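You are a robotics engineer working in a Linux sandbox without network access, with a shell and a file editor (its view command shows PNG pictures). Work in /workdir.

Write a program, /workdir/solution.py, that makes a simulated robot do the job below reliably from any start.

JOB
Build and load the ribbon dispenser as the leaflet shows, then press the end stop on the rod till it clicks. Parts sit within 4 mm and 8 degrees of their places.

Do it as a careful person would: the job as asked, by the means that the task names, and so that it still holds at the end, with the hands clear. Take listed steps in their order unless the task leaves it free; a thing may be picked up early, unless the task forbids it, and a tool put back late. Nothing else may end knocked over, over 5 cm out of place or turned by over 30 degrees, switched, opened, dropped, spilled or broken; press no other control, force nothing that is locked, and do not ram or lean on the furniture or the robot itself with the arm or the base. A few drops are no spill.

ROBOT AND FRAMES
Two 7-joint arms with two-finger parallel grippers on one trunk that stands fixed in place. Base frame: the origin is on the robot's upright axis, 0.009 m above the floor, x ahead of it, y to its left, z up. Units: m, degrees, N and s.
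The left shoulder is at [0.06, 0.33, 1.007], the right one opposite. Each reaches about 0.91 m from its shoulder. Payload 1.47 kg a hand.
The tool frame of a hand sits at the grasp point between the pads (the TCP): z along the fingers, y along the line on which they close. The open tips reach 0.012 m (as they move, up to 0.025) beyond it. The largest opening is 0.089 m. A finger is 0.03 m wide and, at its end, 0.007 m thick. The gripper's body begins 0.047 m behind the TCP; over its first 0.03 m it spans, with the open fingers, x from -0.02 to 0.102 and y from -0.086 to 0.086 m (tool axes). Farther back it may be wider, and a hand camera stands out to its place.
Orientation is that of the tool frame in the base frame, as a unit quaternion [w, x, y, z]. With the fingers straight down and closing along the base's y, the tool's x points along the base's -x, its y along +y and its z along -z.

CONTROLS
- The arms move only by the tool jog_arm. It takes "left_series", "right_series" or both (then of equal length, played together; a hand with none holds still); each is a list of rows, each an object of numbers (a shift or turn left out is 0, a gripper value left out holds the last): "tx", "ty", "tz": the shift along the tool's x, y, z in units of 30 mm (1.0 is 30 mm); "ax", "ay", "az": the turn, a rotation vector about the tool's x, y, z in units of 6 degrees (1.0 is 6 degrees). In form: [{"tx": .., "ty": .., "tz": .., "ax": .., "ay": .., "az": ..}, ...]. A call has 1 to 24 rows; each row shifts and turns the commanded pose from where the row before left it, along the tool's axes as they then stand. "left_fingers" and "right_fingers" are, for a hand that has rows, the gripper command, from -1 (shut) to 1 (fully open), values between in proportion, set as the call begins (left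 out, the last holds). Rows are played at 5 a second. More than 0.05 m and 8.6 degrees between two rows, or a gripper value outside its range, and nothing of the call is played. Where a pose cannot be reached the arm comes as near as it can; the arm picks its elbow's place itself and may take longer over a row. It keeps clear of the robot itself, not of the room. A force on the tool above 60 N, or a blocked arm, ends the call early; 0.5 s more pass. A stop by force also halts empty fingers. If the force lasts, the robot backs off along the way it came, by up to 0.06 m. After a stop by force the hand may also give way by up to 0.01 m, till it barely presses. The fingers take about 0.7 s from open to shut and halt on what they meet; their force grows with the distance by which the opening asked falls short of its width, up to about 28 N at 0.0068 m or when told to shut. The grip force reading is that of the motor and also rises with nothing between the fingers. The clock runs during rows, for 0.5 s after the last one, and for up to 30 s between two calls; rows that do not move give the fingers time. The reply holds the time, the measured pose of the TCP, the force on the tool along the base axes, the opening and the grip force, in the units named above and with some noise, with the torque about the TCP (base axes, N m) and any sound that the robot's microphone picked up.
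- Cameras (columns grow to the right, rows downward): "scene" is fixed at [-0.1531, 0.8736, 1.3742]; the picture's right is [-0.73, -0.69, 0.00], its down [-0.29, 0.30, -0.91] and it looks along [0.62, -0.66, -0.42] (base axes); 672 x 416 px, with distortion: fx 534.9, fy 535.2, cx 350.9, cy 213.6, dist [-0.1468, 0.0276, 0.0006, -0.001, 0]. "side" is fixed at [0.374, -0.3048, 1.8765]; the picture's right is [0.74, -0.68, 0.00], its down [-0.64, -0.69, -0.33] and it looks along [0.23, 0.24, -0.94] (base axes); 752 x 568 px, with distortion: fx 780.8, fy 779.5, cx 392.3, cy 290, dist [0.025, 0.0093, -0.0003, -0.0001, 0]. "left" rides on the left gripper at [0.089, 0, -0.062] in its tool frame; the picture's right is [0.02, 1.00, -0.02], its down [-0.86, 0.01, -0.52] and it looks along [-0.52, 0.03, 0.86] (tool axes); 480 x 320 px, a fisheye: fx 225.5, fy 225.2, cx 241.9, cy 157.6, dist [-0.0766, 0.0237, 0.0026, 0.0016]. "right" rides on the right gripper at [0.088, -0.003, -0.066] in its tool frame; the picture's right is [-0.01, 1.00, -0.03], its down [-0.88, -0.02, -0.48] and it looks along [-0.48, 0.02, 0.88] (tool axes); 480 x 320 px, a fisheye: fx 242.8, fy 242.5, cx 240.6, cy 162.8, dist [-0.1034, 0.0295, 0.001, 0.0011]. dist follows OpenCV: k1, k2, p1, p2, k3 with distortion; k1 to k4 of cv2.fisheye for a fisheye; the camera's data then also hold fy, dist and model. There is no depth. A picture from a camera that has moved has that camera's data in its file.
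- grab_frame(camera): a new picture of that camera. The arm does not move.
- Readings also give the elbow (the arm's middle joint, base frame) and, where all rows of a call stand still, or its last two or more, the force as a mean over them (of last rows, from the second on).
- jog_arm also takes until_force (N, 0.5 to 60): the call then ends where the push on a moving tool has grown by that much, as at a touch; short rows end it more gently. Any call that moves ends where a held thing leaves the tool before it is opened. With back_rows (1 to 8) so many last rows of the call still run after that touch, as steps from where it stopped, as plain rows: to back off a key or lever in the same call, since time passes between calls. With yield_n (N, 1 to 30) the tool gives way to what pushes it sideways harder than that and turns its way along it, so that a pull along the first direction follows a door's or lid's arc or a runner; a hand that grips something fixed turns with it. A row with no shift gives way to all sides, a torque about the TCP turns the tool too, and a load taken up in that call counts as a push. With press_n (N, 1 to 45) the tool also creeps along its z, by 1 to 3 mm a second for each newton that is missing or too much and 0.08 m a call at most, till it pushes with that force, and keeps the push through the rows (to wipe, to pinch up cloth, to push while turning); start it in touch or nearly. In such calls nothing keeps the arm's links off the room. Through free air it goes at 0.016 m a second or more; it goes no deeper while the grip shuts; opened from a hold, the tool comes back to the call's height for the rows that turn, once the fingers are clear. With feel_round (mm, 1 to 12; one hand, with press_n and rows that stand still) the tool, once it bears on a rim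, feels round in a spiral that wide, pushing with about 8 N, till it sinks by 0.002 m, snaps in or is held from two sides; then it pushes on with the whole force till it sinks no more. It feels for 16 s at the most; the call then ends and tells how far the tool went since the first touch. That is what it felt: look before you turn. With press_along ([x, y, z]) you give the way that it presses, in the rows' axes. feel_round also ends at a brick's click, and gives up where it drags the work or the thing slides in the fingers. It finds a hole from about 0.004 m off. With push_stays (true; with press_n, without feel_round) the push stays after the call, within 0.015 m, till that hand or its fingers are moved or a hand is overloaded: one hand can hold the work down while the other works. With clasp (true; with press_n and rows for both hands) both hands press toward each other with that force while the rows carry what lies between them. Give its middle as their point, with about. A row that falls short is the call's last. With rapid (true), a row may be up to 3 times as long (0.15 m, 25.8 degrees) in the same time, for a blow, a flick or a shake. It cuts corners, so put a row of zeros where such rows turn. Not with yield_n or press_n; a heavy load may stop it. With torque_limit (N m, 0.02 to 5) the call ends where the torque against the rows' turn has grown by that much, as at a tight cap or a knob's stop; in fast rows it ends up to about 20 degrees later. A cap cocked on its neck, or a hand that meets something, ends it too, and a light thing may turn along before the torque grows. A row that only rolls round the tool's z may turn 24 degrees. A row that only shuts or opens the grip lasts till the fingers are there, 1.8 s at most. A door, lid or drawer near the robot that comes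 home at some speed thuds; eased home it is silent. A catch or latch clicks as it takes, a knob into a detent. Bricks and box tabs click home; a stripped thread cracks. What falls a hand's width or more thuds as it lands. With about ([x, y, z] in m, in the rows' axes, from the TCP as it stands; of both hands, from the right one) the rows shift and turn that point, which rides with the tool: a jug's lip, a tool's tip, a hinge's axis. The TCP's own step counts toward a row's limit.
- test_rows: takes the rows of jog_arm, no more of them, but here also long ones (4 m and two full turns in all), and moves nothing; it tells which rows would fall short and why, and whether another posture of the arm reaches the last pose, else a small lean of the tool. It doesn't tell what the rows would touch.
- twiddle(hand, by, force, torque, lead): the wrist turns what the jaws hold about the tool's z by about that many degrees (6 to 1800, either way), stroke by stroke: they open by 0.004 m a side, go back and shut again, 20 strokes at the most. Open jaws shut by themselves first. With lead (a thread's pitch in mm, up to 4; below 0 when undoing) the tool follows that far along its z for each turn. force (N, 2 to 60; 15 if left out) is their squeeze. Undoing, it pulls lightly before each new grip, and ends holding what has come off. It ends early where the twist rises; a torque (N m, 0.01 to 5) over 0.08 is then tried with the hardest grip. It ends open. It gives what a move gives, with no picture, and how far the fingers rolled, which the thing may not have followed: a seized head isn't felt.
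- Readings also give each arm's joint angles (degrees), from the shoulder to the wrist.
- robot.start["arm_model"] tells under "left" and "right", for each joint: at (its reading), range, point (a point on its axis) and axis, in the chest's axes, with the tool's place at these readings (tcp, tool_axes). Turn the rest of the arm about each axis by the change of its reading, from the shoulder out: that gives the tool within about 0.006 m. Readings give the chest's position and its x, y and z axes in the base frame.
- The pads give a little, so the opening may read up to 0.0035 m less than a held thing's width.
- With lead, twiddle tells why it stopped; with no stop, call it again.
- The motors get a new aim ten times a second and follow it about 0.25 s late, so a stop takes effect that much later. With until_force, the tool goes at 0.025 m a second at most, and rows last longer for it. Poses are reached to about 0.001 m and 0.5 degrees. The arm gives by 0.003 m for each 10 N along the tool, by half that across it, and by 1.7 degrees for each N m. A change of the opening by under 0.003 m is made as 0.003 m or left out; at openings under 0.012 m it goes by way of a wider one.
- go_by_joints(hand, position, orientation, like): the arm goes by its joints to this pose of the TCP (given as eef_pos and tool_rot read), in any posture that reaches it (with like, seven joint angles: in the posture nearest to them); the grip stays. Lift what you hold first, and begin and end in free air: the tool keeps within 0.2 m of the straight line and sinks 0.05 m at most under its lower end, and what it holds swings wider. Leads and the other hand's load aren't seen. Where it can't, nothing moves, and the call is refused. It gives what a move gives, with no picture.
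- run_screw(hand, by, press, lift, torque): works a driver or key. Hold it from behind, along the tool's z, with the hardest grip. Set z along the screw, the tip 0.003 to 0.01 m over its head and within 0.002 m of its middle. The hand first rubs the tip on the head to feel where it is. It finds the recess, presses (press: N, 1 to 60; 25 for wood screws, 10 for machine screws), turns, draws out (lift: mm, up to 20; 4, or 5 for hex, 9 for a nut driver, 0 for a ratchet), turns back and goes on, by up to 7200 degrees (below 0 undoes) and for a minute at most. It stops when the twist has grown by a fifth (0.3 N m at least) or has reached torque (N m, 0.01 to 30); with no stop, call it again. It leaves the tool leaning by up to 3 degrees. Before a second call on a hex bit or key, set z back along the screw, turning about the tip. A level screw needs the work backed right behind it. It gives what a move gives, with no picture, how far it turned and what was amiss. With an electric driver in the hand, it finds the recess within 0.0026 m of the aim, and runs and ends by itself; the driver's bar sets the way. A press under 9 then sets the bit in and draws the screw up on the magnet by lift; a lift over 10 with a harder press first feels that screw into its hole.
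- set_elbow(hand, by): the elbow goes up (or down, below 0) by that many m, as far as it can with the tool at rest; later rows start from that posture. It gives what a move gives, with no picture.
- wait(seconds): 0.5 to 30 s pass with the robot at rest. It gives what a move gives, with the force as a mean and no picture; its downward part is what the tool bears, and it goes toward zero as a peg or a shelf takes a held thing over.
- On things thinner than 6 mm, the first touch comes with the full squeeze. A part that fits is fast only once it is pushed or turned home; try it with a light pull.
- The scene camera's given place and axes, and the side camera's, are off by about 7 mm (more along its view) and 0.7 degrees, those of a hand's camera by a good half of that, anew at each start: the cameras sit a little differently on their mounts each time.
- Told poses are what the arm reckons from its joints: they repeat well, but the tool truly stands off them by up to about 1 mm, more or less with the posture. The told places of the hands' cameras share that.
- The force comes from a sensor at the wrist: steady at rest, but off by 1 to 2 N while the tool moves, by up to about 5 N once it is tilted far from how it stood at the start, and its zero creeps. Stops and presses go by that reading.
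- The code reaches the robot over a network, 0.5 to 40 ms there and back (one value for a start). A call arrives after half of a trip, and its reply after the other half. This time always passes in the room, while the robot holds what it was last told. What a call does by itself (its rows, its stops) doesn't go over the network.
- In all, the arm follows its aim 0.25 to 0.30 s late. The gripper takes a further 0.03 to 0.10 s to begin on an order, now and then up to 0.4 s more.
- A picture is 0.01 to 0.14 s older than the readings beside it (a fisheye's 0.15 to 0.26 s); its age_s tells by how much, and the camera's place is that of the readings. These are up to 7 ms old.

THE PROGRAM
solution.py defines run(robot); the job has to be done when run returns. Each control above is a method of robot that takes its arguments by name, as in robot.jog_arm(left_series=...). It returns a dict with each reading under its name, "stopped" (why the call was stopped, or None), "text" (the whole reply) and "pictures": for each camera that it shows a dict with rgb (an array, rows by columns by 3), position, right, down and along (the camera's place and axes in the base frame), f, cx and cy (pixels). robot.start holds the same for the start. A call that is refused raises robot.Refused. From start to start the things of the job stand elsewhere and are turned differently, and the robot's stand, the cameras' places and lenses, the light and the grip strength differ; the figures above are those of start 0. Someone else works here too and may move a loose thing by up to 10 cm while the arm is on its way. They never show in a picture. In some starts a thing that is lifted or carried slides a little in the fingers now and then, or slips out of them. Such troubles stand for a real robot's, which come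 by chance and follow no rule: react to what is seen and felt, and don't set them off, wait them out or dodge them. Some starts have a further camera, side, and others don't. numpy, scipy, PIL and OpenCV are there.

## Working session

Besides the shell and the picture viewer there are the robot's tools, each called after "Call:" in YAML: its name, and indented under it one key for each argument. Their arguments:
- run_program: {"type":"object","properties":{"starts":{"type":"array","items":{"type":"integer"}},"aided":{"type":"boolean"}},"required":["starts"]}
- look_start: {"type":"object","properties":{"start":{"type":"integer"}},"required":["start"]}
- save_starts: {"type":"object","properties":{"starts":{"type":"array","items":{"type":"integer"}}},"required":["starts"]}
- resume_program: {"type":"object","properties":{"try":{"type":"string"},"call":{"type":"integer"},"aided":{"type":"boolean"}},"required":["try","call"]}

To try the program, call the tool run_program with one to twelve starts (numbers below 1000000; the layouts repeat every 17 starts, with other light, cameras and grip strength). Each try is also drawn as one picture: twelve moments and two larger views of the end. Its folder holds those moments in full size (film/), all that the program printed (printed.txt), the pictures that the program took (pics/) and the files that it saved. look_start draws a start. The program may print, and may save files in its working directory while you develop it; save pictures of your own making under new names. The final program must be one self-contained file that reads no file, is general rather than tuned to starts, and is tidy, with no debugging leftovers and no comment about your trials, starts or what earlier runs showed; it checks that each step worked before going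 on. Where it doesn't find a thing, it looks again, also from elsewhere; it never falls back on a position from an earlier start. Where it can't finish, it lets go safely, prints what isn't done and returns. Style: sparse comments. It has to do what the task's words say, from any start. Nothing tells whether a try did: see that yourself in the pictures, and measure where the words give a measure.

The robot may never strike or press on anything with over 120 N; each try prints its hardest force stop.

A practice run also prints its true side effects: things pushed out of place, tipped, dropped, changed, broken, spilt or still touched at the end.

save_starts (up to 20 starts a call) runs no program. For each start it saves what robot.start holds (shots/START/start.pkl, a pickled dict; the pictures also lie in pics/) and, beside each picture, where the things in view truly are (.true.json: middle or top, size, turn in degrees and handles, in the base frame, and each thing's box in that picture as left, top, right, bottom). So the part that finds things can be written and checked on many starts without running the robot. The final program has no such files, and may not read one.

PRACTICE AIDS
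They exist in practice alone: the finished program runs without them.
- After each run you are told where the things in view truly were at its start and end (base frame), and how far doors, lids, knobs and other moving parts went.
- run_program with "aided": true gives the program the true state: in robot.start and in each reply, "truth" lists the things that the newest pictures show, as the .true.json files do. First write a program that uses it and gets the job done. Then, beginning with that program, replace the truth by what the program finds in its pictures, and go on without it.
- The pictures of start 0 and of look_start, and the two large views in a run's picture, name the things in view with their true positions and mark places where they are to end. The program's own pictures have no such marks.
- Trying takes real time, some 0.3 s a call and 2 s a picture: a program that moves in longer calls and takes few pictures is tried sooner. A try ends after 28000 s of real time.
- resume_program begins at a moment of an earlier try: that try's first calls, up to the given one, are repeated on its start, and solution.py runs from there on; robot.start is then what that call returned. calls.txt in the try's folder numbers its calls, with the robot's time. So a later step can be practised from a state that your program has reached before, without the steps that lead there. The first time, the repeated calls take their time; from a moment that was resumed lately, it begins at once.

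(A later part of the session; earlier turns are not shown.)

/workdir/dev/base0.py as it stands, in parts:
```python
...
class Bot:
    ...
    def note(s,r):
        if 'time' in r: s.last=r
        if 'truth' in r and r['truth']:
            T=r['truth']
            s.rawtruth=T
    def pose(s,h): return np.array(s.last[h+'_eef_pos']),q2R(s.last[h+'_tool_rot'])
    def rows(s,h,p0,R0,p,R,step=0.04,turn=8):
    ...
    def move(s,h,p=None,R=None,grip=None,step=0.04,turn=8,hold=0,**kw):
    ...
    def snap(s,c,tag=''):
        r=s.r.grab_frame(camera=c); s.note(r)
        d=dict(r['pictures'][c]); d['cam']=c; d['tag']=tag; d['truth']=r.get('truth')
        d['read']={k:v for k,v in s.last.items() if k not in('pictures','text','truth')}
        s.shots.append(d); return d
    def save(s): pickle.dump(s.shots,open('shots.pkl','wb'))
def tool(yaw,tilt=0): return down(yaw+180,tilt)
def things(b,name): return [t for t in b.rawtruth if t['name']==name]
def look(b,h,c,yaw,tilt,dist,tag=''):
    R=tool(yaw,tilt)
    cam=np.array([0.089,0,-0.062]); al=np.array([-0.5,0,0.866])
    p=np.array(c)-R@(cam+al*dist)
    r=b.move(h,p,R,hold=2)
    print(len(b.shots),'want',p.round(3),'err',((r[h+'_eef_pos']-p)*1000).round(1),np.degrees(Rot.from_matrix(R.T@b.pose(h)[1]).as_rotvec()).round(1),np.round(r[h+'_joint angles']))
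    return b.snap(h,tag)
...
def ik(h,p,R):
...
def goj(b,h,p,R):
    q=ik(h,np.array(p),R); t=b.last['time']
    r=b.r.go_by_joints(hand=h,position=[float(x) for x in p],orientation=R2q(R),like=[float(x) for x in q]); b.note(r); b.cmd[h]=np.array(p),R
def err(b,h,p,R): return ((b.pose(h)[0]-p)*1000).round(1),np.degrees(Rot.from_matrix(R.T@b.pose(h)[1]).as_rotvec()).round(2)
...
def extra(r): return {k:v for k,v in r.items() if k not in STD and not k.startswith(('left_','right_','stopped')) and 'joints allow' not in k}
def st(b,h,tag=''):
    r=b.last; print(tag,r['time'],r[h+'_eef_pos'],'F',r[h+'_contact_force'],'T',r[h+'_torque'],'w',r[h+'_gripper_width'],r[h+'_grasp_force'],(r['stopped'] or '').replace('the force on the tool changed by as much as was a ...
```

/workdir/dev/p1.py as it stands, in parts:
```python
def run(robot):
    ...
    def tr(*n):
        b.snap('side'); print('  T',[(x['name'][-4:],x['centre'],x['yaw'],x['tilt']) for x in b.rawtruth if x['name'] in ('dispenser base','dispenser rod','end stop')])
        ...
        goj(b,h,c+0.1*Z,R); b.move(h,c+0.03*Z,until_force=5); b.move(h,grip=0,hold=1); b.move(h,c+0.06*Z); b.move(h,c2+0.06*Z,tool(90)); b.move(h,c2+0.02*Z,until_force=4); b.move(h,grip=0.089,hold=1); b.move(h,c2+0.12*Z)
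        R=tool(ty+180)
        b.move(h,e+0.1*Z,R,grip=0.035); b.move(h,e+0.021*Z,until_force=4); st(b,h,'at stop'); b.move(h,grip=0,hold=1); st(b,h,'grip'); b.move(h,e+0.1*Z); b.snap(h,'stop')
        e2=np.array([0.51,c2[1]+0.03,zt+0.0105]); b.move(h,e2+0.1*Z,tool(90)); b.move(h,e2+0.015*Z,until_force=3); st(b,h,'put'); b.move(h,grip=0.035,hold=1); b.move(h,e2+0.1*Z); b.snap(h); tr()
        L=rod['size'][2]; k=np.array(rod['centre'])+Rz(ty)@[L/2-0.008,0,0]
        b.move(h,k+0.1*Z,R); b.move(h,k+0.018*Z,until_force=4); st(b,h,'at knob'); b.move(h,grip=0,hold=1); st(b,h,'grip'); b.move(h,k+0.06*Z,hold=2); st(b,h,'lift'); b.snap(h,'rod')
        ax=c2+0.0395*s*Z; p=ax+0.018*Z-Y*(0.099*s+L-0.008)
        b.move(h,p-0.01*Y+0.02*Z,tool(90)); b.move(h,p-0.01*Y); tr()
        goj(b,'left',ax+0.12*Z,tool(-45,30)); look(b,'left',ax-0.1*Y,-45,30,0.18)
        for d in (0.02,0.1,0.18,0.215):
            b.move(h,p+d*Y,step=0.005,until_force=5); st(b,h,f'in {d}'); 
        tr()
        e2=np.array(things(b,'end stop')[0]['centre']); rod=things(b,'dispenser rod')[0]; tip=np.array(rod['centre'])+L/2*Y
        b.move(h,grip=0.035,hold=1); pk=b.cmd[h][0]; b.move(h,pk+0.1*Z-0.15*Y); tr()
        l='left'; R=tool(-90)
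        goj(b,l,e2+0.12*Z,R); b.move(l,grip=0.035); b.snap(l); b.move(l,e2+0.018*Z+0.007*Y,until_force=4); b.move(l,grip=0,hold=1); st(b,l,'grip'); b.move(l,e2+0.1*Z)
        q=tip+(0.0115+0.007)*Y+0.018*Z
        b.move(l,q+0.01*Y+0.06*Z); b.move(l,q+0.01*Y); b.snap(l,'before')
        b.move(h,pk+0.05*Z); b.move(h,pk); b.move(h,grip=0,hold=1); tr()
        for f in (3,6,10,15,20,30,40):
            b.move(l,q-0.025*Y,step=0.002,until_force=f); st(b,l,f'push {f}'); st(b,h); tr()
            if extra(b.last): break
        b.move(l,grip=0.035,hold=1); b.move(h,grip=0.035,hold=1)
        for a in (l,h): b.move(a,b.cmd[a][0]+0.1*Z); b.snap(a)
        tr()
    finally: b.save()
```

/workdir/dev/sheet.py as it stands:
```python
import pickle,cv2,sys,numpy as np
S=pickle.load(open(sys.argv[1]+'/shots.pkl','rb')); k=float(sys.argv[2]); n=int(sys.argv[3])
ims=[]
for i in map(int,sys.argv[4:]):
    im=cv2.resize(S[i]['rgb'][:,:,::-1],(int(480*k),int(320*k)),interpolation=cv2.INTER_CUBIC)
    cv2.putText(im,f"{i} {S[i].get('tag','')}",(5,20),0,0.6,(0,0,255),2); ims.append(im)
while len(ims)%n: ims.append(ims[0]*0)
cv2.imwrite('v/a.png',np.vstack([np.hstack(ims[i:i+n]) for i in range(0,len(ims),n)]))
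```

Call:
run_program:
  starts: [13]
  aided: true

```text
start 13: the program ran to its end; ended at 99 s after 75 calls; force stops 0; side effects: none; picture: runs/008_start13/film.png
truly, at the start (base frame, m): dispenser base middle [0.7, -0.102, 0.747], turned -116.0 degrees; green ribbon reel middle [0.661, 0.107, 0.752], turned 129.0 degrees; orange ribbon reel middle [0.767, 0.106, 0.75], turned -104.0 degrees; purple ribbon reel middle [0.662, 0.213, 0.75], turned -82.0 degrees; yellow ribbon reel middle [0.768, 0.211, 0.75], turned 109.0 degrees; red ribbon reel middle [0.661, 0.16, 0.752], turned -157.0 degrees; blue ribbon reel middle [0.767, 0.159, 0.751], turned -179.0 degrees; divider middle [0.679, -0.302, 0.745], turned 70.0 degrees; divider middle [0.672, -0.345, 0.745], turned 60.0 degrees; divider middle [0.681, -0.376, 0.745], turned 79.0 degrees; divider middle [0.672, -0.42, 0.745], turned 79.0 degrees; divider middle [0.673, -0.452, 0.745], turned 78.0 degrees; dispenser rod middle [0.606, -0.361, 0.74], turned -175.0 degrees; end stop middle [0.567, -0.284, 0.737], turned 168.0 degrees; reel tray middle [0.714, 0.159, 0.73], turned -91.0 degrees; divider tray middle [0.62, -0.364, 0.729], turned -101.0 degrees
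truly, at the end (base frame, m): dispenser base middle [0.6, -0.091, 0.747], turned -90.0 degrees; green ribbon reel middle [0.661, 0.107, 0.752], turned 129.0 degrees; orange ribbon reel middle [0.767, 0.106, 0.75], turned -104.0 degrees; purple ribbon reel middle [0.662, 0.213, 0.75], turned -82.0 degrees; yellow ribbon reel middle [0.768, 0.211, 0.75], turned 109.0 degrees; red ribbon reel middle [0.661, 0.16, 0.752], turned -157.0 degrees; blue ribbon reel middle [0.767, 0.159, 0.751], turned -179.0 degrees; divider middle [0.68, -0.302, 0.745], turned 70.0 degrees; divider middle [0.673, -0.345, 0.745], turned 60.0 degrees; divider middle [0.682, -0.376, 0.745], turned 79.0 degrees; divider middle [0.673, -0.42, 0.745], turned 79.0 degrees; divider middle [0.674, -0.452, 0.745], turned 78.0 degrees; dispenser rod middle [0.601, -0.137, 0.751], turned 143.0 degrees; end stop middle [0.612, -0.025, 0.748], turned 52.0 degrees; divider tray middle [0.62, -0.364, 0.729], turned -101.0 degrees; reel tray middle [0.714, 0.159, 0.73], turned -91.0 degrees
0.0043, 0.8011] F [-0.7, 0.7, 3.4] T [0.02, 0.09, -0.02] w 0.0204 28.1 stopped in row 3 (left hand): UF 
 84.2 [0.6009, -0.246, 0.7767] F [-0.2, -0.4, 0.1] T [0.04, 0.02, 0.02] w 0.0204 27.5 stopped in row 3 (left hand): UF 
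  T [('base', [0.6, -0.091, 0.747], -90.0, 0), (' rod', [0.601, -0.138, 0.752], 144.0, 98), ('stop', [0.605, -0.003, 0.786], -178.0, 89)]
push 6 85.3 [0.6055, 0.0034, 0.8012] F [0.4, -0.1, 0.7] T [-0.04, 0.05, 0.0] w 0.0204 27.7 stopped in row 3 (left hand): UF 
 85.3 [0.601, -0.2458, 0.7767] F [-0.3, 0.0, 0.0] T [0.02, 0.0, 0.01] w 0.0204 27.5 stopped in row 3 (left hand): UF 
  T [('base', [0.6, -0.091, 0.747], -90.0, 0), (' rod', [0.601, -0.138, 0.751], 144.0, 98), ('stop', [0.605, -0.004, 0.786], -178.0, 89)]
push 10 89.8 [0.6049, -0.0278, 0.8007] F [0.1, 0.5, -0.3] T [-0.08, 0.01, 0.0] w 0.0204 28.0  
 89.8 [0.601, -0.2458, 0.7764] F [-0.2, -0.3, -0.2] T [-0.01, -0.02, 0.01] w 0.0204 27.6  
  T [('base', [0.6, -0.091, 0.747], -90.0, 0), (' rod', [0.601, -0.137, 0.752], 146.0, 98), ('stop', [0.604, -0.035, 0.786], -178.0, 89)]
push 15 90.6 [0.6049, -0.0279, 0.8008] F [0.2, 0.3, -0.3] T [-0.04, 0.01, 0.0] w 0.0204 27.9  
 90.6 [0.601, -0.2458, 0.7764] F [-0.2, -0.2, -0.2] T [-0.02, -0.03, 0.01] w 0.0204 28.1  
  T [('base', [0.6, -0.091, 0.747], -90.0, 0), (' rod', [0.601, -0.137, 0.752], 146.0, 98), ('stop', [0.604, -0.035, 0.786], -178.0, 89)]
push 20 91.4 [0.6049, -0.0279, 0.8008] F [0.1, 0.4, -0.3] T [-0.06, 0.0, 0.0] w 0.0204 27.9  
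 91.4 [0.601, -0.2458, 0.7764] F [-0.2, -0.1, -0.1] T [-0.04, -0.02, 0.02] w 0.0204 27.9  
  T [('base', [0.6, -0.091, 0.747], -90.0, 0), (' rod', [0.601, -0.137, 0.752], 146.0, 98), ('stop', [0.604, -0.035, 0.786], -178.0, 89)]
push 30 92.2 [0.6049, -0.0278, 0.8008] F [0.1, 0.5, -0.6] T [-0.08, 0.0, 0.0] w 0.0204 27.8  
 92.2 [0.601, -0.2458, 0.7764] F [-0.2, -0.2, -0.2] T [-0.03, -0.03, 0.01] w 0.0204 28.2  
  T [('base', [0.6, -0.091, 0.747], -90.0, 0), (' rod', [0.601, -0.137, 0.752], 146.0, 98), ('stop', [0.605, -0.035, 0.786], -178.0, 89)]
push 40 93.0 [0.6049, -0.0278, 0.8008] F [0.0, 0.4, -0.2] T [-0.06, -0.01, 0.0] w 0.0204 28.3  
 93.0 [0.601, -0.2458, 0.7764] F [-0.2, -0.2, -0.3] T [-0.02, -0.03, 0.01] w 0.0204 27.8  
  T [('base', [0.6, -0.091, 0.747], -90.0, 0), (' rod', [0.601, -0.137, 0.752], 146.0, 98), ('stop', [0.604, -0.035, 0.786], -178.0, 89)]
  T [('base', [0.6, -0.091, 0.747], -90.0, 0), (' rod', [0.601, -0.137, 0.751], 143.0, 99), ('stop', [0.612, -0.025, 0.748], 52.0, 121)]
```

```bash
cd /workdir; head -24 runs/008_start13/printed.txt | cut -c1-330
```

```text
at stop 26.3 [0.5671, -0.2843, 0.7576] F [0.2, -0.5, -0.2] T [0.08, 0.03, 0.01] w 0.0353 0.1  
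grip 27.4 [0.5676, -0.2839, 0.7595] F [-0.3, 0.1, 2.8] T [0.01, 0.02, -0.01] w 0.0211 28.0  
put 34.3 [0.5102, -0.0624, 0.7528] F [-0.2, 0.1, 0.0] T [-0.01, -0.04, 0.01] w 0.0211 28.1 stopped in row 3 (right hand): UF 
  T [('base', [0.6, -0.092, 0.747], -90.0, 0), (' rod', [0.606, -0.361, 0.74], -172.0, 90), ('stop', [0.505, -0.062, 0.73], 180.0, 90)]
at knob 43.1 [0.5852, -0.4676, 0.7582] F [0.2, -0.3, -0.3] T [0.04, 0.04, 0.01] w 0.0353 0.1  
grip 44.3 [0.585, -0.4676, 0.7586] F [0.2, -0.3, -0.3] T [0.04, 0.01, 0.02] w 0.0211 28.1  
lift 45.6 [0.5851, -0.4679, 0.8009] F [0.4, 0.0, -1.2] T [-0.05, 0.06, 0.01] w 0.0211 27.7  
  T [('base', [0.6, -0.092, 0.747], -90.0, 0), (' rod', [0.601, -0.318, 0.759], 179.0, 90), ('stop', [0.505, -0.062, 0.73], 180.0, 90)]
6 want [ 0.567 -0.159  0.841] err [0.3 0.4 0.5] [-0.1  0.  -0.2] [42. 38.  2. 98. -0. 14. -1.]
in 0.02 54.1 [0.6, -0.3962, 0.7768] F [0.2, -0.2, -1.3] T [-0.03, 0.03, 0.01] w 0.0211 27.8  
in 0.1 57.9 [0.5996, -0.3165, 0.7766] F [-0.1, -0.3, -1.1] T [-0.02, -0.01, 0.0] w 0.0211 28.1  
in 0.18 61.6 [0.6006, -0.2463, 0.7772] F [0.4, -0.3, -1.1] T [-0.01, 0.06, 0.0] w 0.0211 27.6  {'right hand out of reach, approached as far as the arm can': 'row 16 (row 16: the arm would meet the other arm; short by 0.005 m and 0.0 degrees)'}
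in 0.215 62.4 [0.6005, -0.2465, 0.7771] F [0.3, -0.3, -1.2] T [-0.01, 0.04, 0.02] w 0.0211 28.0  {'right hand out of reach, approached as far as the arm can': 'row 1 (row 1: the arm would meet the other arm; short by 0.004 m and 0.0 degrees)'}
  T [('base', [0.6, -0.091, 0.747], -90.0, 0), (' rod', [0.601, -0.138, 0.759], -168.0, 90), ('stop', [0.505, -0.062, 0.73], 180.0, 90)]
  T [('base', [0.6, -0.091, 0.747], -90.0, 0), (' rod', [0.6, -0.138, 0.751], 143.0, 99), ('stop', [0.505, -0.062, 0.73], 180.0, 90)]
grip 73.7 [0.505, -0.055, 0.748] F [-0.2, 0.0, -0.2] T [0.04, -0.01, 0.0] w 0.0211 28.2  
  T [('base', [0.6, -0.091, 0.747], -90.0, 0), (' rod', [0.6, -0.137, 0.751], 143.0, 98), ('stop', [0.604, -0.003, 0.786], -179.0, 90)]
push 3 84.2 [0.6052, 0.0043, 0.8011] F [-0.7, 0.7, 3.4] T [0.02, 0.09, -0.02] w 0.0204 28.1 stopped in row 3 (left hand): UF 
 84.2 [0.6009, -0.246, 0.7767] F [-0.2, -0.4, 0.1] T [0.04, 0.02, 0.02] w 0.0204 27.5 stopped in row 3 (left hand): UF 
  T [('base', [0.6, -0.091, 0.747], -90.0, 0), (' rod', [0.601, -0.138, 0.752], 144.0, 98), ('stop', [0.605, -0.003, 0.786], -178.0, 89)]
push 6 85.3 [0.6055, 0.0034, 0.8012] F [0.4, -0.1, 0.7] T [-0.04, 0.05, 0.0] w 0.0204 27.7 stopped in row 3 (left hand): UF 
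 85.3 [0.601, -0.2458, 0.7767] F [-0.3, 0.0, 0.0] T [0.02, 0.0, 0.01] w 0.0204 27.5 stopped in row 3 (left hand): UF 
  T [('base', [0.6, -0.091, 0.747], -90.0, 0), (' rod', [0.601, -0.138, 0.751], 144.0, 98), ('stop', [0.605, -0.004, 0.786], -178.0, 89)]
push 10 89.8 [0.6049, -0.0278, 0.8007] F [0.1, 0.5, -0.3] T [-0.08, 0.01, 0.0] w 0.0204 28.0  
```

```bash
cd /workdir
python3 - <<'E'
s=open('dev/p1.py').read()
s=s.replace("look(b,'left',ax-0.1*Y,-45,30,0.18)","look(b,'left',ax-0.1*Y,-45,30,0.18); b.move('left',[0.55,0.15,0.95])")
s=s.replace("R=tool(-90)","R=tool(90)").replace("st(b,h); tr()","tr()").replace("(3,6,10,15,20,30,40)","(3,6,10,15,20,25,30,40)")
open('dev/p1.py','w').write(s)
E
cat dev/base0.py dev/p1.py > solution.py
```

```text
(no output)
```

Call:
run_program:
  starts: [13]
  aided: true

```text
start 13: the program ran to its end; ended at 104 s after 78 calls; force stops 0; side effects: none; picture: runs/009_start13/film.png
truly, at the start (base frame, m): dispenser base middle [0.7, -0.102, 0.747], turned -116.0 degrees; green ribbon reel middle [0.661, 0.107, 0.752], turned 129.0 degrees; orange ribbon reel middle [0.767, 0.106, 0.75], turned -104.0 degrees; purple ribbon reel middle [0.662, 0.213, 0.75], turned -82.0 degrees; yellow ribbon reel middle [0.768, 0.211, 0.75], turned 109.0 degrees; red ribbon reel middle [0.661, 0.16, 0.752], turned -157.0 degrees; blue ribbon reel middle [0.767, 0.159, 0.751], turned -179.0 degrees; divider middle [0.679, -0.302, 0.745], turned 70.0 degrees; divider middle [0.672, -0.345, 0.745], turned 60.0 degrees; divider middle [0.681, -0.376, 0.745], turned 79.0 degrees; divider middle [0.672, -0.42, 0.745], turned 79.0 degrees; divider middle [0.673, -0.452, 0.745], turned 78.0 degrees; dispenser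 rod middle [0.606, -0.361, 0.74], turned -175.0 degrees; end stop middle [0.567, -0.284, 0.737], turned 168.0 degrees; reel tray middle [0.714, 0.159, 0.73], turned -91.0 degrees; divider tray middle [0.62, -0.364, 0.729], turned -101.0 degrees
truly, at the end (base frame, m): dispenser base middle [0.597, -0.087, 0.747], turned -90.0 degrees; green ribbon reel middle [0.661, 0.107, 0.752], turned 129.0 degrees; orange ribbon reel middle [0.767, 0.106, 0.75], turned -104.0 degrees; purple ribbon reel middle [0.662, 0.213, 0.75], turned -82.0 degrees; yellow ribbon reel middle [0.768, 0.211, 0.75], turned 109.0 degrees; red ribbon reel middle [0.661, 0.16, 0.752], turned -157.0 degrees; blue ribbon reel middle [0.767, 0.159, 0.751], turned -179.0 degrees; divider middle [0.68, -0.301, 0.745], turned 70.0 degrees; divider middle [0.673, -0.345, 0.745], turned 60.0 degrees; divider middle [0.682, -0.376, 0.745], turned 79.0 degrees; divider middle [0.673, -0.42, 0.745], turned 79.0 degrees; divider middle [0.674, -0.452, 0.745], turned 78.0 degrees; dispenser rod middle [0.598, -0.096, 0.758], turned 180.0 degrees; end stop middle [0.598, 0.025, 0.758], turned 180.0 degrees; divider tray middle [0.621, -0.364, 0.729], turned -101.0 degrees; reel tray middle [0.714, 0.159, 0.73], turned -91.0 degrees
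0.093, 0.759], 178.0, 90), ('stop', [0.506, -0.063, 0.73], 180.0, 90)]
  T [('base', [0.6, -0.087, 0.747], -90.0, 0), (' rod', [0.6, -0.093, 0.758], 180.0, 90), ('stop', [0.506, -0.063, 0.73], 180.0, 90)]
grip 81.2 [0.5059, -0.0559, 0.748] F [-0.2, 0.6, -0.3] T [-0.06, -0.02, 0.0] w 0.0209 28.2  
  T [('base', [0.6, -0.087, 0.747], -90.0, 0), (' rod', [0.6, -0.093, 0.758], -180.0, 90), ('stop', [0.6, 0.046, 0.759], 180.0, 90)]
push 3 91.8 [0.5998, 0.0326, 0.7766] F [0.1, 1.9, -0.6] T [-0.02, -0.03, 0.02] w 0.0209 28.0 stopped in row 13 (left hand): UF 
  T [('base', [0.6, -0.087, 0.747], -90.0, 0), (' rod', [0.6, -0.094, 0.758], -179.0, 90), ('stop', [0.599, 0.026, 0.759], 180.0, 90)]
push 6 93.7 [0.6004, 0.0286, 0.7763] F [0.3, 1.1, -0.6] T [0.0, -0.04, 0.01] w 0.0209 28.2 stopped in row 7 (left hand): UF 
  T [('base', [0.6, -0.09, 0.747], -90.0, 0), (' rod', [0.6, -0.098, 0.758], -180.0, 90), ('stop', [0.6, 0.022, 0.758], 180.0, 90)]
push 10 95.5 [0.6016, 0.0238, 0.7762] F [0.1, 8.7, -0.5] T [0.04, -0.06, -0.01] w 0.0209 28.2  
  T [('base', [0.601, -0.094, 0.747], -90.0, 0), (' rod', [0.601, -0.103, 0.758], 180.0, 90), ('stop', [0.601, 0.017, 0.758], -179.0, 90)]
push 15 96.3 [0.6016, 0.0238, 0.7762] F [0.2, 8.6, -0.6] T [0.07, -0.03, -0.01] w 0.0209 28.2  
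  T [('base', [0.601, -0.094, 0.747], -90.0, 0), (' rod', [0.601, -0.103, 0.758], 180.0, 90), ('stop', [0.601, 0.017, 0.758], -179.0, 90)]
push 20 97.1 [0.6016, 0.0238, 0.7762] F [0.1, 8.5, -0.6] T [0.08, -0.04, -0.02] w 0.0209 27.8  
  T [('base', [0.601, -0.094, 0.747], -90.0, 0), (' rod', [0.601, -0.103, 0.758], 180.0, 90), ('stop', [0.601, 0.017, 0.758], -179.0, 90)]
push 25 97.9 [0.6016, 0.0238, 0.7762] F [0.2, 8.9, -0.7] T [0.02, -0.04, -0.02] w 0.0209 28.2  
  T [('base', [0.601, -0.094, 0.747], -90.0, 0), (' rod', [0.601, -0.103, 0.758], 180.0, 90), ('stop', [0.601, 0.017, 0.758], -179.0, 90)]
push 30 98.7 [0.6016, 0.0238, 0.7762] F [0.2, 8.4, -0.3] T [0.09, -0.03, -0.01] w 0.0209 27.7  
  T [('base', [0.601, -0.094, 0.747], -90.0, 0), (' rod', [0.601, -0.103, 0.758], 180.0, 90), ('stop', [0.601, 0.017, 0.758], -179.0, 90)]
push 40 99.5 [0.6016, 0.0238, 0.7762] F [-0.1, 8.4, -0.5] T [0.09, -0.08, -0.01] w 0.0209 28.0  
  T [('base', [0.601, -0.094, 0.747], -90.0, 0), (' rod', [0.601, -0.103, 0.758], 180.0, 90), ('stop', [0.601, 0.017, 0.758], -179.0, 90)]
  T [('base', [0.597, -0.087, 0.747], -90.0, 0), (' rod', [0.598, -0.096, 0.758], 180.0, 90), ('stop', [0.598, 0.025, 0.758], 180.0, 90)]
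```

```bash
cd /workdir; sed -n 12,20p runs/009_start13/printed.txt | cut -c1-330; python3 dev/sheet.py runs/009_start13 1.2 3 1 4 6 10 -2 -1
```

```text
in 0.18 64.8 [0.6002, -0.2365, 0.7768] F [0.1, -0.4, -1.2] T [0.0, 0.02, 0.0] w 0.0211 28.1  
in 0.215 66.9 [0.6001, -0.2022, 0.7773] F [0.1, -1.1, -1.1] T [0.03, 0.01, 0.0] w 0.0211 28.5  
  T [('base', [0.6, -0.087, 0.747], -90.0, 0), (' rod', [0.6, -0.093, 0.759], 178.0, 90), ('stop', [0.506, -0.063, 0.73], 180.0, 90)]
  T [('base', [0.6, -0.087, 0.747], -90.0, 0), (' rod', [0.6, -0.093, 0.758], 180.0, 90), ('stop', [0.506, -0.063, 0.73], 180.0, 90)]
grip 81.2 [0.5059, -0.0559, 0.748] F [-0.2, 0.6, -0.3] T [-0.06, -0.02, 0.0] w 0.0209 28.2  
  T [('base', [0.6, -0.087, 0.747], -90.0, 0), (' rod', [0.6, -0.093, 0.758], -180.0, 90), ('stop', [0.6, 0.046, 0.759], 180.0, 90)]
push 3 91.8 [0.5998, 0.0326, 0.7766] F [0.1, 1.9, -0.6] T [-0.02, -0.03, 0.02] w 0.0209 28.0 stopped in row 13 (left hand): UF 
  T [('base', [0.6, -0.087, 0.747], -90.0, 0), (' rod', [0.6, -0.094, 0.758], -179.0, 90), ('stop', [0.599, 0.026, 0.759], 180.0, 90)]
push 6 93.7 [0.6004, 0.0286, 0.7763] F [0.3, 1.1, -0.6] T [0.0, -0.04, 0.01] w 0.0209 28.2 stopped in row 7 (left hand): UF 
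```

View /workdir/v/a.png

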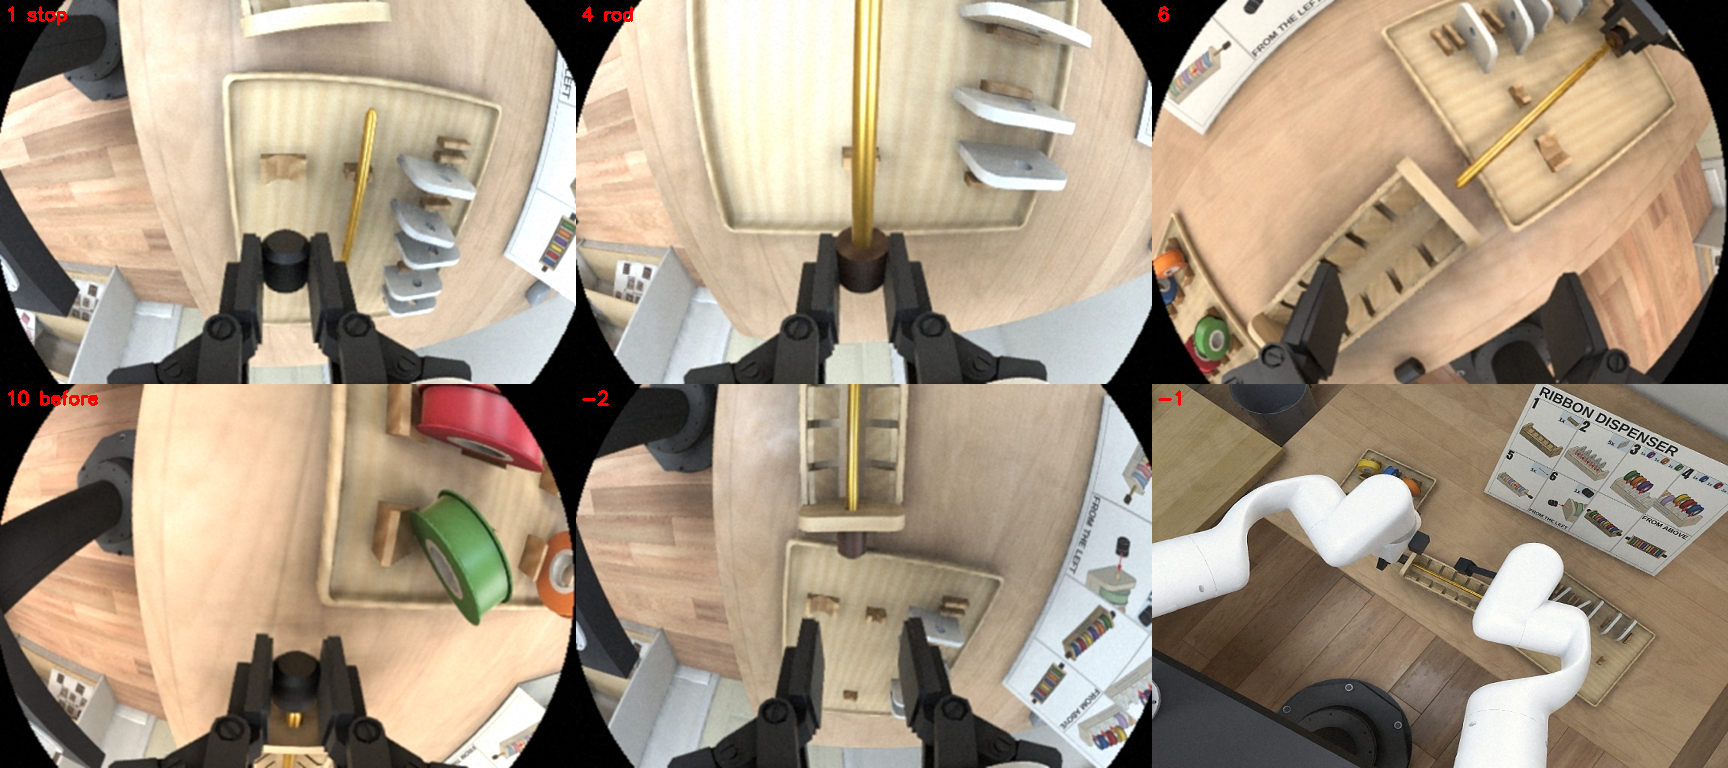

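```bash
cd /workdir; grep -E " 9[1-6]\." runs/009_start13/calls.txt; cat > dev/p2.py <<'E'
def run(robot):
    b=Bot(robot); Z=np.array([0,0,1.]); Y=np.array([0,1.,0]); h='right'; l='left'
    def tr(*n):
        b.snap('side'); print('  T',[(x['name'][-4:],x['centre'],x['tilt']) for x in b.rawtruth if x['name'] in ('dispenser base','dispenser rod','end stop')])
    try:
        n=0
        for k in range(14):
            b.move(l,b.cmd[l][0]-0.003*Y,step=0.001); st(b,l); print('   R',b.last['right_eef_pos'],b.last['right_contact_force']); tr()
            if extra(b.last) or n: n+=1
            if n>2: break
        b.move(l,grip=0.035,hold=1); b.move(h,grip=0.035,hold=1)
        for a in (l,h): b.move(a,b.cmd[a][0]+0.1*Z); b.snap(a)
        tr()
    finally: b.save()
E
cat dev/base0.py dev/p2.py > solution.py
```

```text
56 91.8 s jog_arm
57 91.8 s grab_frame
58 93.7 s jog_arm
59 93.7 s grab_frame
60 95.5 s jog_arm
61 95.5 s grab_frame
62 96.3 s jog_arm
63 96.3 s grab_frame
```

Call:
resume_program:
  try: "009_start13"
  call: 56
  aided: true

```text
start 13: the program ran to its end; ended at 113 s after 35 calls; force stops 0; side effects: none; picture: runs/010_start13/film.png
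truly, at the start (base frame, m): dispenser base middle [0.7, -0.102, 0.747], turned -116.0 degrees; green ribbon reel middle [0.661, 0.107, 0.752], turned 129.0 degrees; orange ribbon reel middle [0.767, 0.106, 0.75], turned -104.0 degrees; purple ribbon reel middle [0.662, 0.213, 0.75], turned -82.0 degrees; yellow ribbon reel middle [0.768, 0.211, 0.75], turned 109.0 degrees; red ribbon reel middle [0.661, 0.16, 0.752], turned -157.0 degrees; blue ribbon reel middle [0.767, 0.159, 0.751], turned -179.0 degrees; divider middle [0.679, -0.302, 0.745], turned 70.0 degrees; divider middle [0.672, -0.345, 0.745], turned 60.0 degrees; divider middle [0.681, -0.376, 0.745], turned 79.0 degrees; divider middle [0.672, -0.42, 0.745], turned 79.0 degrees; divider middle [0.673, -0.452, 0.745], turned 78.0 degrees; dispenser rod middle [0.606, -0.361, 0.74], turned -175.0 degrees; end stop middle [0.567, -0.284, 0.737], turned 168.0 degrees; reel tray middle [0.714, 0.159, 0.73], turned -91.0 degrees; divider tray middle [0.62, -0.364, 0.729], turned -101.0 degrees
truly, at the end (base frame, m): dispenser base middle [0.594, -0.087, 0.747], turned -90.0 degrees; green ribbon reel middle [0.661, 0.107, 0.752], turned 129.0 degrees; orange ribbon reel middle [0.767, 0.106, 0.75], turned -104.0 degrees; purple ribbon reel middle [0.662, 0.213, 0.75], turned -82.0 degrees; yellow ribbon reel middle [0.768, 0.211, 0.75], turned 109.0 degrees; red ribbon reel middle [0.661, 0.16, 0.752], turned -157.0 degrees; blue ribbon reel middle [0.767, 0.159, 0.751], turned -180.0 degrees; divider middle [0.679, -0.305, 0.745], turned 71.0 degrees; divider middle [0.672, -0.349, 0.745], turned 61.0 degrees; divider middle [0.682, -0.38, 0.745], turned 80.0 degrees; divider middle [0.674,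 -0.423, 0.745], turned 79.0 degrees; divider middle [0.675, -0.455, 0.745], turned 79.0 degrees; dispenser rod middle [0.594, -0.114, 0.75], turned 146.0 degrees; end stop middle [0.596, 0.174, 0.731], turned 4.0 degrees; divider tray middle [0.621, -0.369, 0.729], turned -100.0 degrees; reel tray middle [0.714, 0.159, 0.73], turned -91.0 degrees
, 0), (' rod', [0.602, -0.1, 0.758], 90), ('stop', [0.602, 0.02, 0.758], 90)]
 98.9 [0.6027, 0.0246, 0.7761] F [0.0, 12.9, 0.5] T [0.13, -0.02, -0.03] w 0.0209 28.2  
   R [0.6016, -0.2103, 0.7767] [-0.1, -10.1, 0.3]
  T [('base', [0.601, -0.093, 0.747], 0), (' rod', [0.602, -0.101, 0.758], 90), ('stop', [0.602, 0.018, 0.758], 90)]
 100.1 [0.6032, 0.0232, 0.7759] F [-0.3, 14.8, 1.0] T [0.1, 0.0, -0.03] w 0.0211 27.6  
   R [0.6016, -0.2115, 0.7767] [-0.5, -11.4, 1.0]
  T [('base', [0.601, -0.094, 0.747], 0), (' rod', [0.602, -0.103, 0.758], 90), ('stop', [0.603, 0.017, 0.758], 90)]
 101.3 [0.6038, 0.022, 0.7755] F [-0.2, 15.8, 1.0] T [0.21, -0.03, -0.05] w 0.0211 27.9  
   R [0.6019, -0.2127, 0.7767] [-0.3, -12.6, 0.8]
  T [('base', [0.602, -0.095, 0.747], 0), (' rod', [0.602, -0.104, 0.758], 90), ('stop', [0.603, 0.016, 0.758], 90)]
 102.5 [0.6036, 0.0205, 0.7757] F [0.5, 17.2, 0.5] T [0.26, 0.02, -0.05] w 0.0211 28.3  
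   R [0.6019, -0.214, 0.7767] [-0.4, -13.8, 1.2]
  T [('base', [0.602, -0.097, 0.747], 0), (' rod', [0.602, -0.105, 0.758], 90), ('stop', [0.603, 0.014, 0.758], 90)]
 103.7 [0.6041, 0.0171, 0.7751] F [-0.3, 18.0, 0.4] T [0.21, -0.04, -0.05] w 0.0209 28.0  
   R [0.6019, -0.2149, 0.7766] [-0.6, -15.0, 1.7]
  T [('base', [0.602, -0.098, 0.747], 0), (' rod', [0.603, -0.106, 0.758], 90), ('stop', [0.604, 0.013, 0.758], 90)]
 104.8 [0.6045, 0.0157, 0.7755] F [0.0, 19.3, 0.2] T [0.23, -0.03, -0.03] w 0.0209 27.9  
   R [0.6021, -0.2162, 0.7766] [-0.5, -16.4, 1.6]
  T [('base', [0.602, -0.099, 0.747], 0), (' rod', [0.603, -0.108, 0.758], 90), ('stop', [0.604, 0.012, 0.758], 90)]
 106.0 [0.6051, 0.0138, 0.7752] F [0.4, 21.0, 1.3] T [0.23, -0.02, -0.05] w 0.0209 28.0  
   R [0.6022, -0.2174, 0.7767] [-0.5, -17.5, 1.6]
  T [('base', [0.603, -0.101, 0.747], 0), (' rod', [0.603, -0.109, 0.758], 90), ('stop', [0.605, 0.011, 0.758], 90)]
 107.2 [0.6046, 0.0115, 0.7752] F [-0.3, 21.6, 1.1] T [0.19, -0.07, -0.1] w 0.0204 27.6  
   R [0.6022, -0.2179, 0.7767] [-0.4, -17.9, 1.3]
  T [('base', [0.603, -0.103, 0.747], 0), (' rod', [0.603, -0.109, 0.758], 90), ('stop', [0.604, 0.01, 0.758], 90)]
 108.4 [0.6056, 0.0095, 0.7752] F [-1.2, 23.7, 2.3] T [0.16, 0.0, -0.14] w 0.0204 27.6  
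   R [0.6021, -0.2194, 0.7765] [-0.8, -20.6, 1.8]
  T [('base', [0.603, -0.105, 0.747], 0), (' rod', [0.604, -0.111, 0.758], 90), ('stop', [0.605, 0.008, 0.758], 90)]
  T [('base', [0.594, -0.087, 0.747], 0), (' rod', [0.594, -0.114, 0.75], 98), ('stop', [0.596, 0.174, 0.731], 0)]
```

```bash
cd /workdir; cat > dev/p2.py <<'E'
def both(b,d,n=3):
    a={}
    for h,sg in (('left',-1),('right',1)):
        p,R=b.cmd[h]; q=p+[0,sg*d,0]; a[h+'_series']=b.rows(h,p,R,q,R,step=abs(d)/n*1.001); b.cmd[h]=q,R
    b.note(b.r.jog_arm(**a))
def run(robot):
    b=Bot(robot); Z=np.array([0,0,1.]); Y=np.array([0,1.,0]); h='right'; l='left'
    def tr(*n):
        b.snap('side'); print('  T',[(x['centre']) for x in b.rawtruth if x['name'] in ('dispenser base','dispenser rod','end stop')])
    try:
        b.move(l,b.cmd[l][0]+0.001*Y)
        b.move(l,grip=0.035,hold=1); b.move(h,grip=0.035,hold=1)
        for a in (l,h): b.move(a,b.cmd[a][0]+0.07*Z)
        tr(); e=np.array(things(b,'end stop')[0]['centre'])+0.0115*Y; k=np.array(things(b,'dispenser rod')[0]['centre'])-0.1165*Y
        R=tool(0,20)
        for a,p,sg in ((h,k,-1),(l,e,1)):
            p=p-0.015*R[:,2]+sg*0.02*Y
            b.move(a,p+0.07*Z,R,grip=0); b.move(a,p,until_force=4); st(b,a)
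        both(b,0.010,5)
        for k in range(18):
            both(b,0.003); r=b.last
            print(round(r['left_eef_pos'][1]-r['right_eef_pos'][1],4),r['left_contact_force'],r['right_contact_force'],r['stopped'],extra(r),end=''); tr()
            if extra(b.last) or abs(r['left_contact_force'][1])>48: break
        print(err(b,l,*b.cmd[l]),err(b,h,*b.cmd[h])); b.snap(l); b.snap(h)
        both(b,-0.003*k-0.01,12)
        for a in (l,h): b.move(a,b.cmd[a][0]+0.1*Z); b.snap(a)
        tr()
    finally: b.save()
E
cat dev/base0.py dev/p2.py > solution.py
```

```text
(no output)
```

Call:
resume_program:
  try: "009_start13"
  call: 56
  aided: true

```text
start 13: the program ran to its end; ended at 123 s after 29 calls; force stops 0; side effects: none; picture: runs/011_start13/film.png
truly, at the start (base frame, m): dispenser base middle [0.7, -0.102, 0.747], turned -116.0 degrees; green ribbon reel middle [0.661, 0.107, 0.752], turned 129.0 degrees; orange ribbon reel middle [0.767, 0.106, 0.75], turned -104.0 degrees; purple ribbon reel middle [0.662, 0.213, 0.75], turned -82.0 degrees; yellow ribbon reel middle [0.768, 0.211, 0.75], turned 109.0 degrees; red ribbon reel middle [0.661, 0.16, 0.752], turned -157.0 degrees; blue ribbon reel middle [0.767, 0.159, 0.751], turned -179.0 degrees; divider middle [0.679, -0.302, 0.745], turned 70.0 degrees; divider middle [0.672, -0.345, 0.745], turned 60.0 degrees; divider middle [0.681, -0.376, 0.745], turned 79.0 degrees; divider middle [0.672, -0.42, 0.745], turned 79.0 degrees; divider middle [0.673, -0.452, 0.745], turned 78.0 degrees; dispenser rod middle [0.606, -0.361, 0.74], turned -175.0 degrees; end stop middle [0.567, -0.284, 0.737], turned 168.0 degrees; reel tray middle [0.714, 0.159, 0.73],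 turned -91.0 degrees; divider tray middle [0.62, -0.364, 0.729], turned -101.0 degrees
truly, at the end (base frame, m): dispenser base middle [0.601, -0.087, 0.747], turned -90.0 degrees; green ribbon reel middle [0.661, 0.107, 0.752], turned 129.0 degrees; orange ribbon reel middle [0.767, 0.106, 0.75], turned -104.0 degrees; purple ribbon reel middle [0.662, 0.213, 0.75], turned -82.0 degrees; yellow ribbon reel middle [0.768, 0.211, 0.75], turned 109.0 degrees; red ribbon reel middle [0.661, 0.16, 0.752], turned -157.0 degrees; blue ribbon reel middle [0.767, 0.159, 0.751], turned -179.0 degrees; divider middle [0.68, -0.301, 0.745], turned 70.0 degrees; divider middle [0.673, -0.345, 0.745], turned 60.0 degrees; divider middle [0.682, -0.376, 0.745], turned 79.0 degrees; divider middle [0.673, -0.42, 0.745], turned 79.0 degrees; divider middle [0.674, -0.452, 0.745], turned 78.0 degrees; dispenser rod middle [0.6, -0.093, 0.758], turned -180.0 degrees; end stop middle [0.6, 0.025, 0.758], turned 180.0 degrees; divider tray middle [0.621, -0.364, 0.729], turned -101.0 degrees; reel tray middle [0.714, 0.159, 0.73], turned -91.0 degrees
  T [[0.6, -0.087, 0.747], [0.6, -0.094, 0.758], [0.6, 0.026, 0.758]]
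 103.2 [0.5948, -0.2311, 0.7716] F [0.1, -0.3, -0.6] T [0.04, -0.01, 0.02] w 0.0 22.7  
 109.5 [0.5958, 0.0573, 0.7729] F [0.0, 0.3, -0.5] T [-0.04, -0.02, -0.02] w 0.0 21.8  
0.2744 [-0.8, 8.2, 2.0] [-0.5, -8.6, -0.7] None {}  T [[0.6, -0.087, 0.747], [0.6, -0.094, 0.758], [0.601, 0.026, 0.758]]
0.2745 [-1.8, 11.6, 3.0] [-0.3, -11.6, 0.7] None {}  T [[0.6, -0.087, 0.747], [0.601, -0.094, 0.758], [0.601, 0.025, 0.758]]
0.2744 [-3.1, 14.5, 4.2] [-0.9, -14.6, 0.3] None {}  T [[0.6, -0.087, 0.747], [0.601, -0.094, 0.758], [0.601, 0.025, 0.758]]
0.274 [-3.3, 17.7, 4.8] [-1.0, -17.6, 0.3] None {}  T [[0.601, -0.087, 0.747], [0.602, -0.094, 0.758], [0.603, 0.025, 0.758]]
0.2731 [-3.7, 20.8, 5.9] [-2.0, -21.4, 1.5] None {'heard': 'snap'}  T [[0.601, -0.087, 0.747], [0.602, -0.094, 0.758], [0.603, 0.024, 0.758]]
(array([ 4.1, 16.7,  0.9]), array([ 1.1 , -0.42, -0.97])) (array([  0.2, -18.4,  -0.7]), array([-1.05, -0.3 ,  1.33]))
  T [[0.601, -0.087, 0.747], [0.6, -0.093, 0.758], [0.6, 0.025, 0.758]]
```

```bash
cd /workdir; head -8 runs/011_start13/printed.txt | cut -c1-330; python3 dev/sheet.py runs/011_start13 1.2 3 -5 -4 -3
```

```text
  T [[0.6, -0.087, 0.747], [0.6, -0.094, 0.758], [0.6, 0.026, 0.758]]
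 103.2 [0.5948, -0.2311, 0.7716] F [0.1, -0.3, -0.6] T [0.04, -0.01, 0.02] w 0.0 22.7  
 109.5 [0.5958, 0.0573, 0.7729] F [0.0, 0.3, -0.5] T [-0.04, -0.02, -0.02] w 0.0 21.8  
0.2744 [-0.8, 8.2, 2.0] [-0.5, -8.6, -0.7] None {}  T [[0.6, -0.087, 0.747], [0.6, -0.094, 0.758], [0.601, 0.026, 0.758]]
0.2745 [-1.8, 11.6, 3.0] [-0.3, -11.6, 0.7] None {}  T [[0.6, -0.087, 0.747], [0.601, -0.094, 0.758], [0.601, 0.025, 0.758]]
0.2744 [-3.1, 14.5, 4.2] [-0.9, -14.6, 0.3] None {}  T [[0.6, -0.087, 0.747], [0.601, -0.094, 0.758], [0.601, 0.025, 0.758]]
0.274 [-3.3, 17.7, 4.8] [-1.0, -17.6, 0.3] None {}  T [[0.601, -0.087, 0.747], [0.602, -0.094, 0.758], [0.603, 0.025, 0.758]]
0.2731 [-3.7, 20.8, 5.9] [-2.0, -21.4, 1.5] None {'heard': 'snap'}  T [[0.601, -0.087, 0.747], [0.602, -0.094, 0.758], [0.603, 0.024, 0.758]]
```

View /workdir/v/a.png

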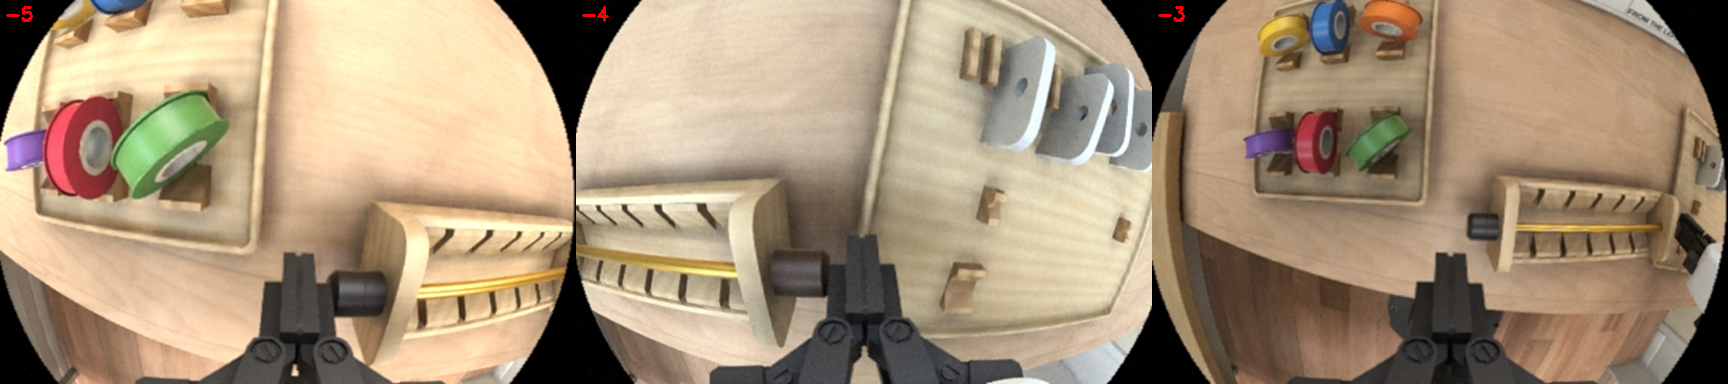

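```bash
cd /workdir
cat > dev/p3.py <<'E'
def view(b,h,c,yaw,tilt,dist,tag=''):
    best=None
    for dy in (0,15,-15,30,-30,45,-45):
      for dt in (0,10,20,30):
        R=tool(yaw+dy,min(tilt+dt,75)); p=np.array(c)-R@(np.array([0.089,0,-0.062])+np.array([-0.5,0,0.866])*dist)
        if ik(h,p,R) is not None and (best is None or abs(dy)+dt<best[0]): best=abs(dy)+dt,p,R
    if best is None: return
    try: goj(b,h,*best[1:])
    except b.r.Refused as e: print(tag,e); return
    b.snap(h,tag)
def run(robot):
    b=Bot(robot); SG={'left':-1,'right':1}
    def home(h): goj(b,h,[0.48,-0.45*SG[h],1.0],tool(0,30))
    try:
        for h in sorted(SG,key=lambda h:-abs(b.pose(h)[0][1])): home(h)
        for h,g in SG.items():
            for x,y,yaw,tilt,d in ((.66,-.52,-25,35,.3),(.66,-.38,60,25,.3),(.66,-.28,-50,25,.3),(.7,-.2,5,60,.36),(.66,-.12,0,35,.28),(.68,.02,50,50,.32)):
                view(b,h,[x,y*g,0.72],yaw*g,tilt,d,'survey')
            home(h)
        T={(t['name'],tuple(np.round(t['centre'],2))):t for s in b.shots for t in s['truth']}; b.rawtruth=list(T.values())
        c=things(b,'dispenser base')[0]['centre']; e=things(b,'end stop')[0]['centre']; d=np.mean([t['centre'] for t in things(b,'divider')],0)
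        rl=np.mean([t['centre'] for t in b.rawtruth if 'ribbon' in t['name']],0); lf=things(b,'dispenser leaflet'); lf=lf[0]['centre'] if lf else [0.95,c[1],0.85]
        h='left'
        view(b,h,rl,-30,45,0.2,'reels'); view(b,h,rl,30,45,0.2,'reels'); view(b,h,c,-30,55,0.22,'base'); view(b,h,np.array(lf)-[0.03,0.05,0.05],-20,70,0.3,'leaflet'); home(h)
        h='right'
        view(b,h,d,-30,45,0.2,'div'); view(b,h,d,30,45,0.2,'div'); view(b,h,e,60,55,0.2,'stop'); view(b,h,e,-60,55,0.2,'stop'); view(b,h,c,30,55,0.22,'base'); view(b,h,np.array(lf)-[0.03,0.1,0.05],10,70,0.27,'leaflet')
    finally: b.save()
E
cat dev/base0.py dev/p3.py > solution.py
```

```text
(no output)
```

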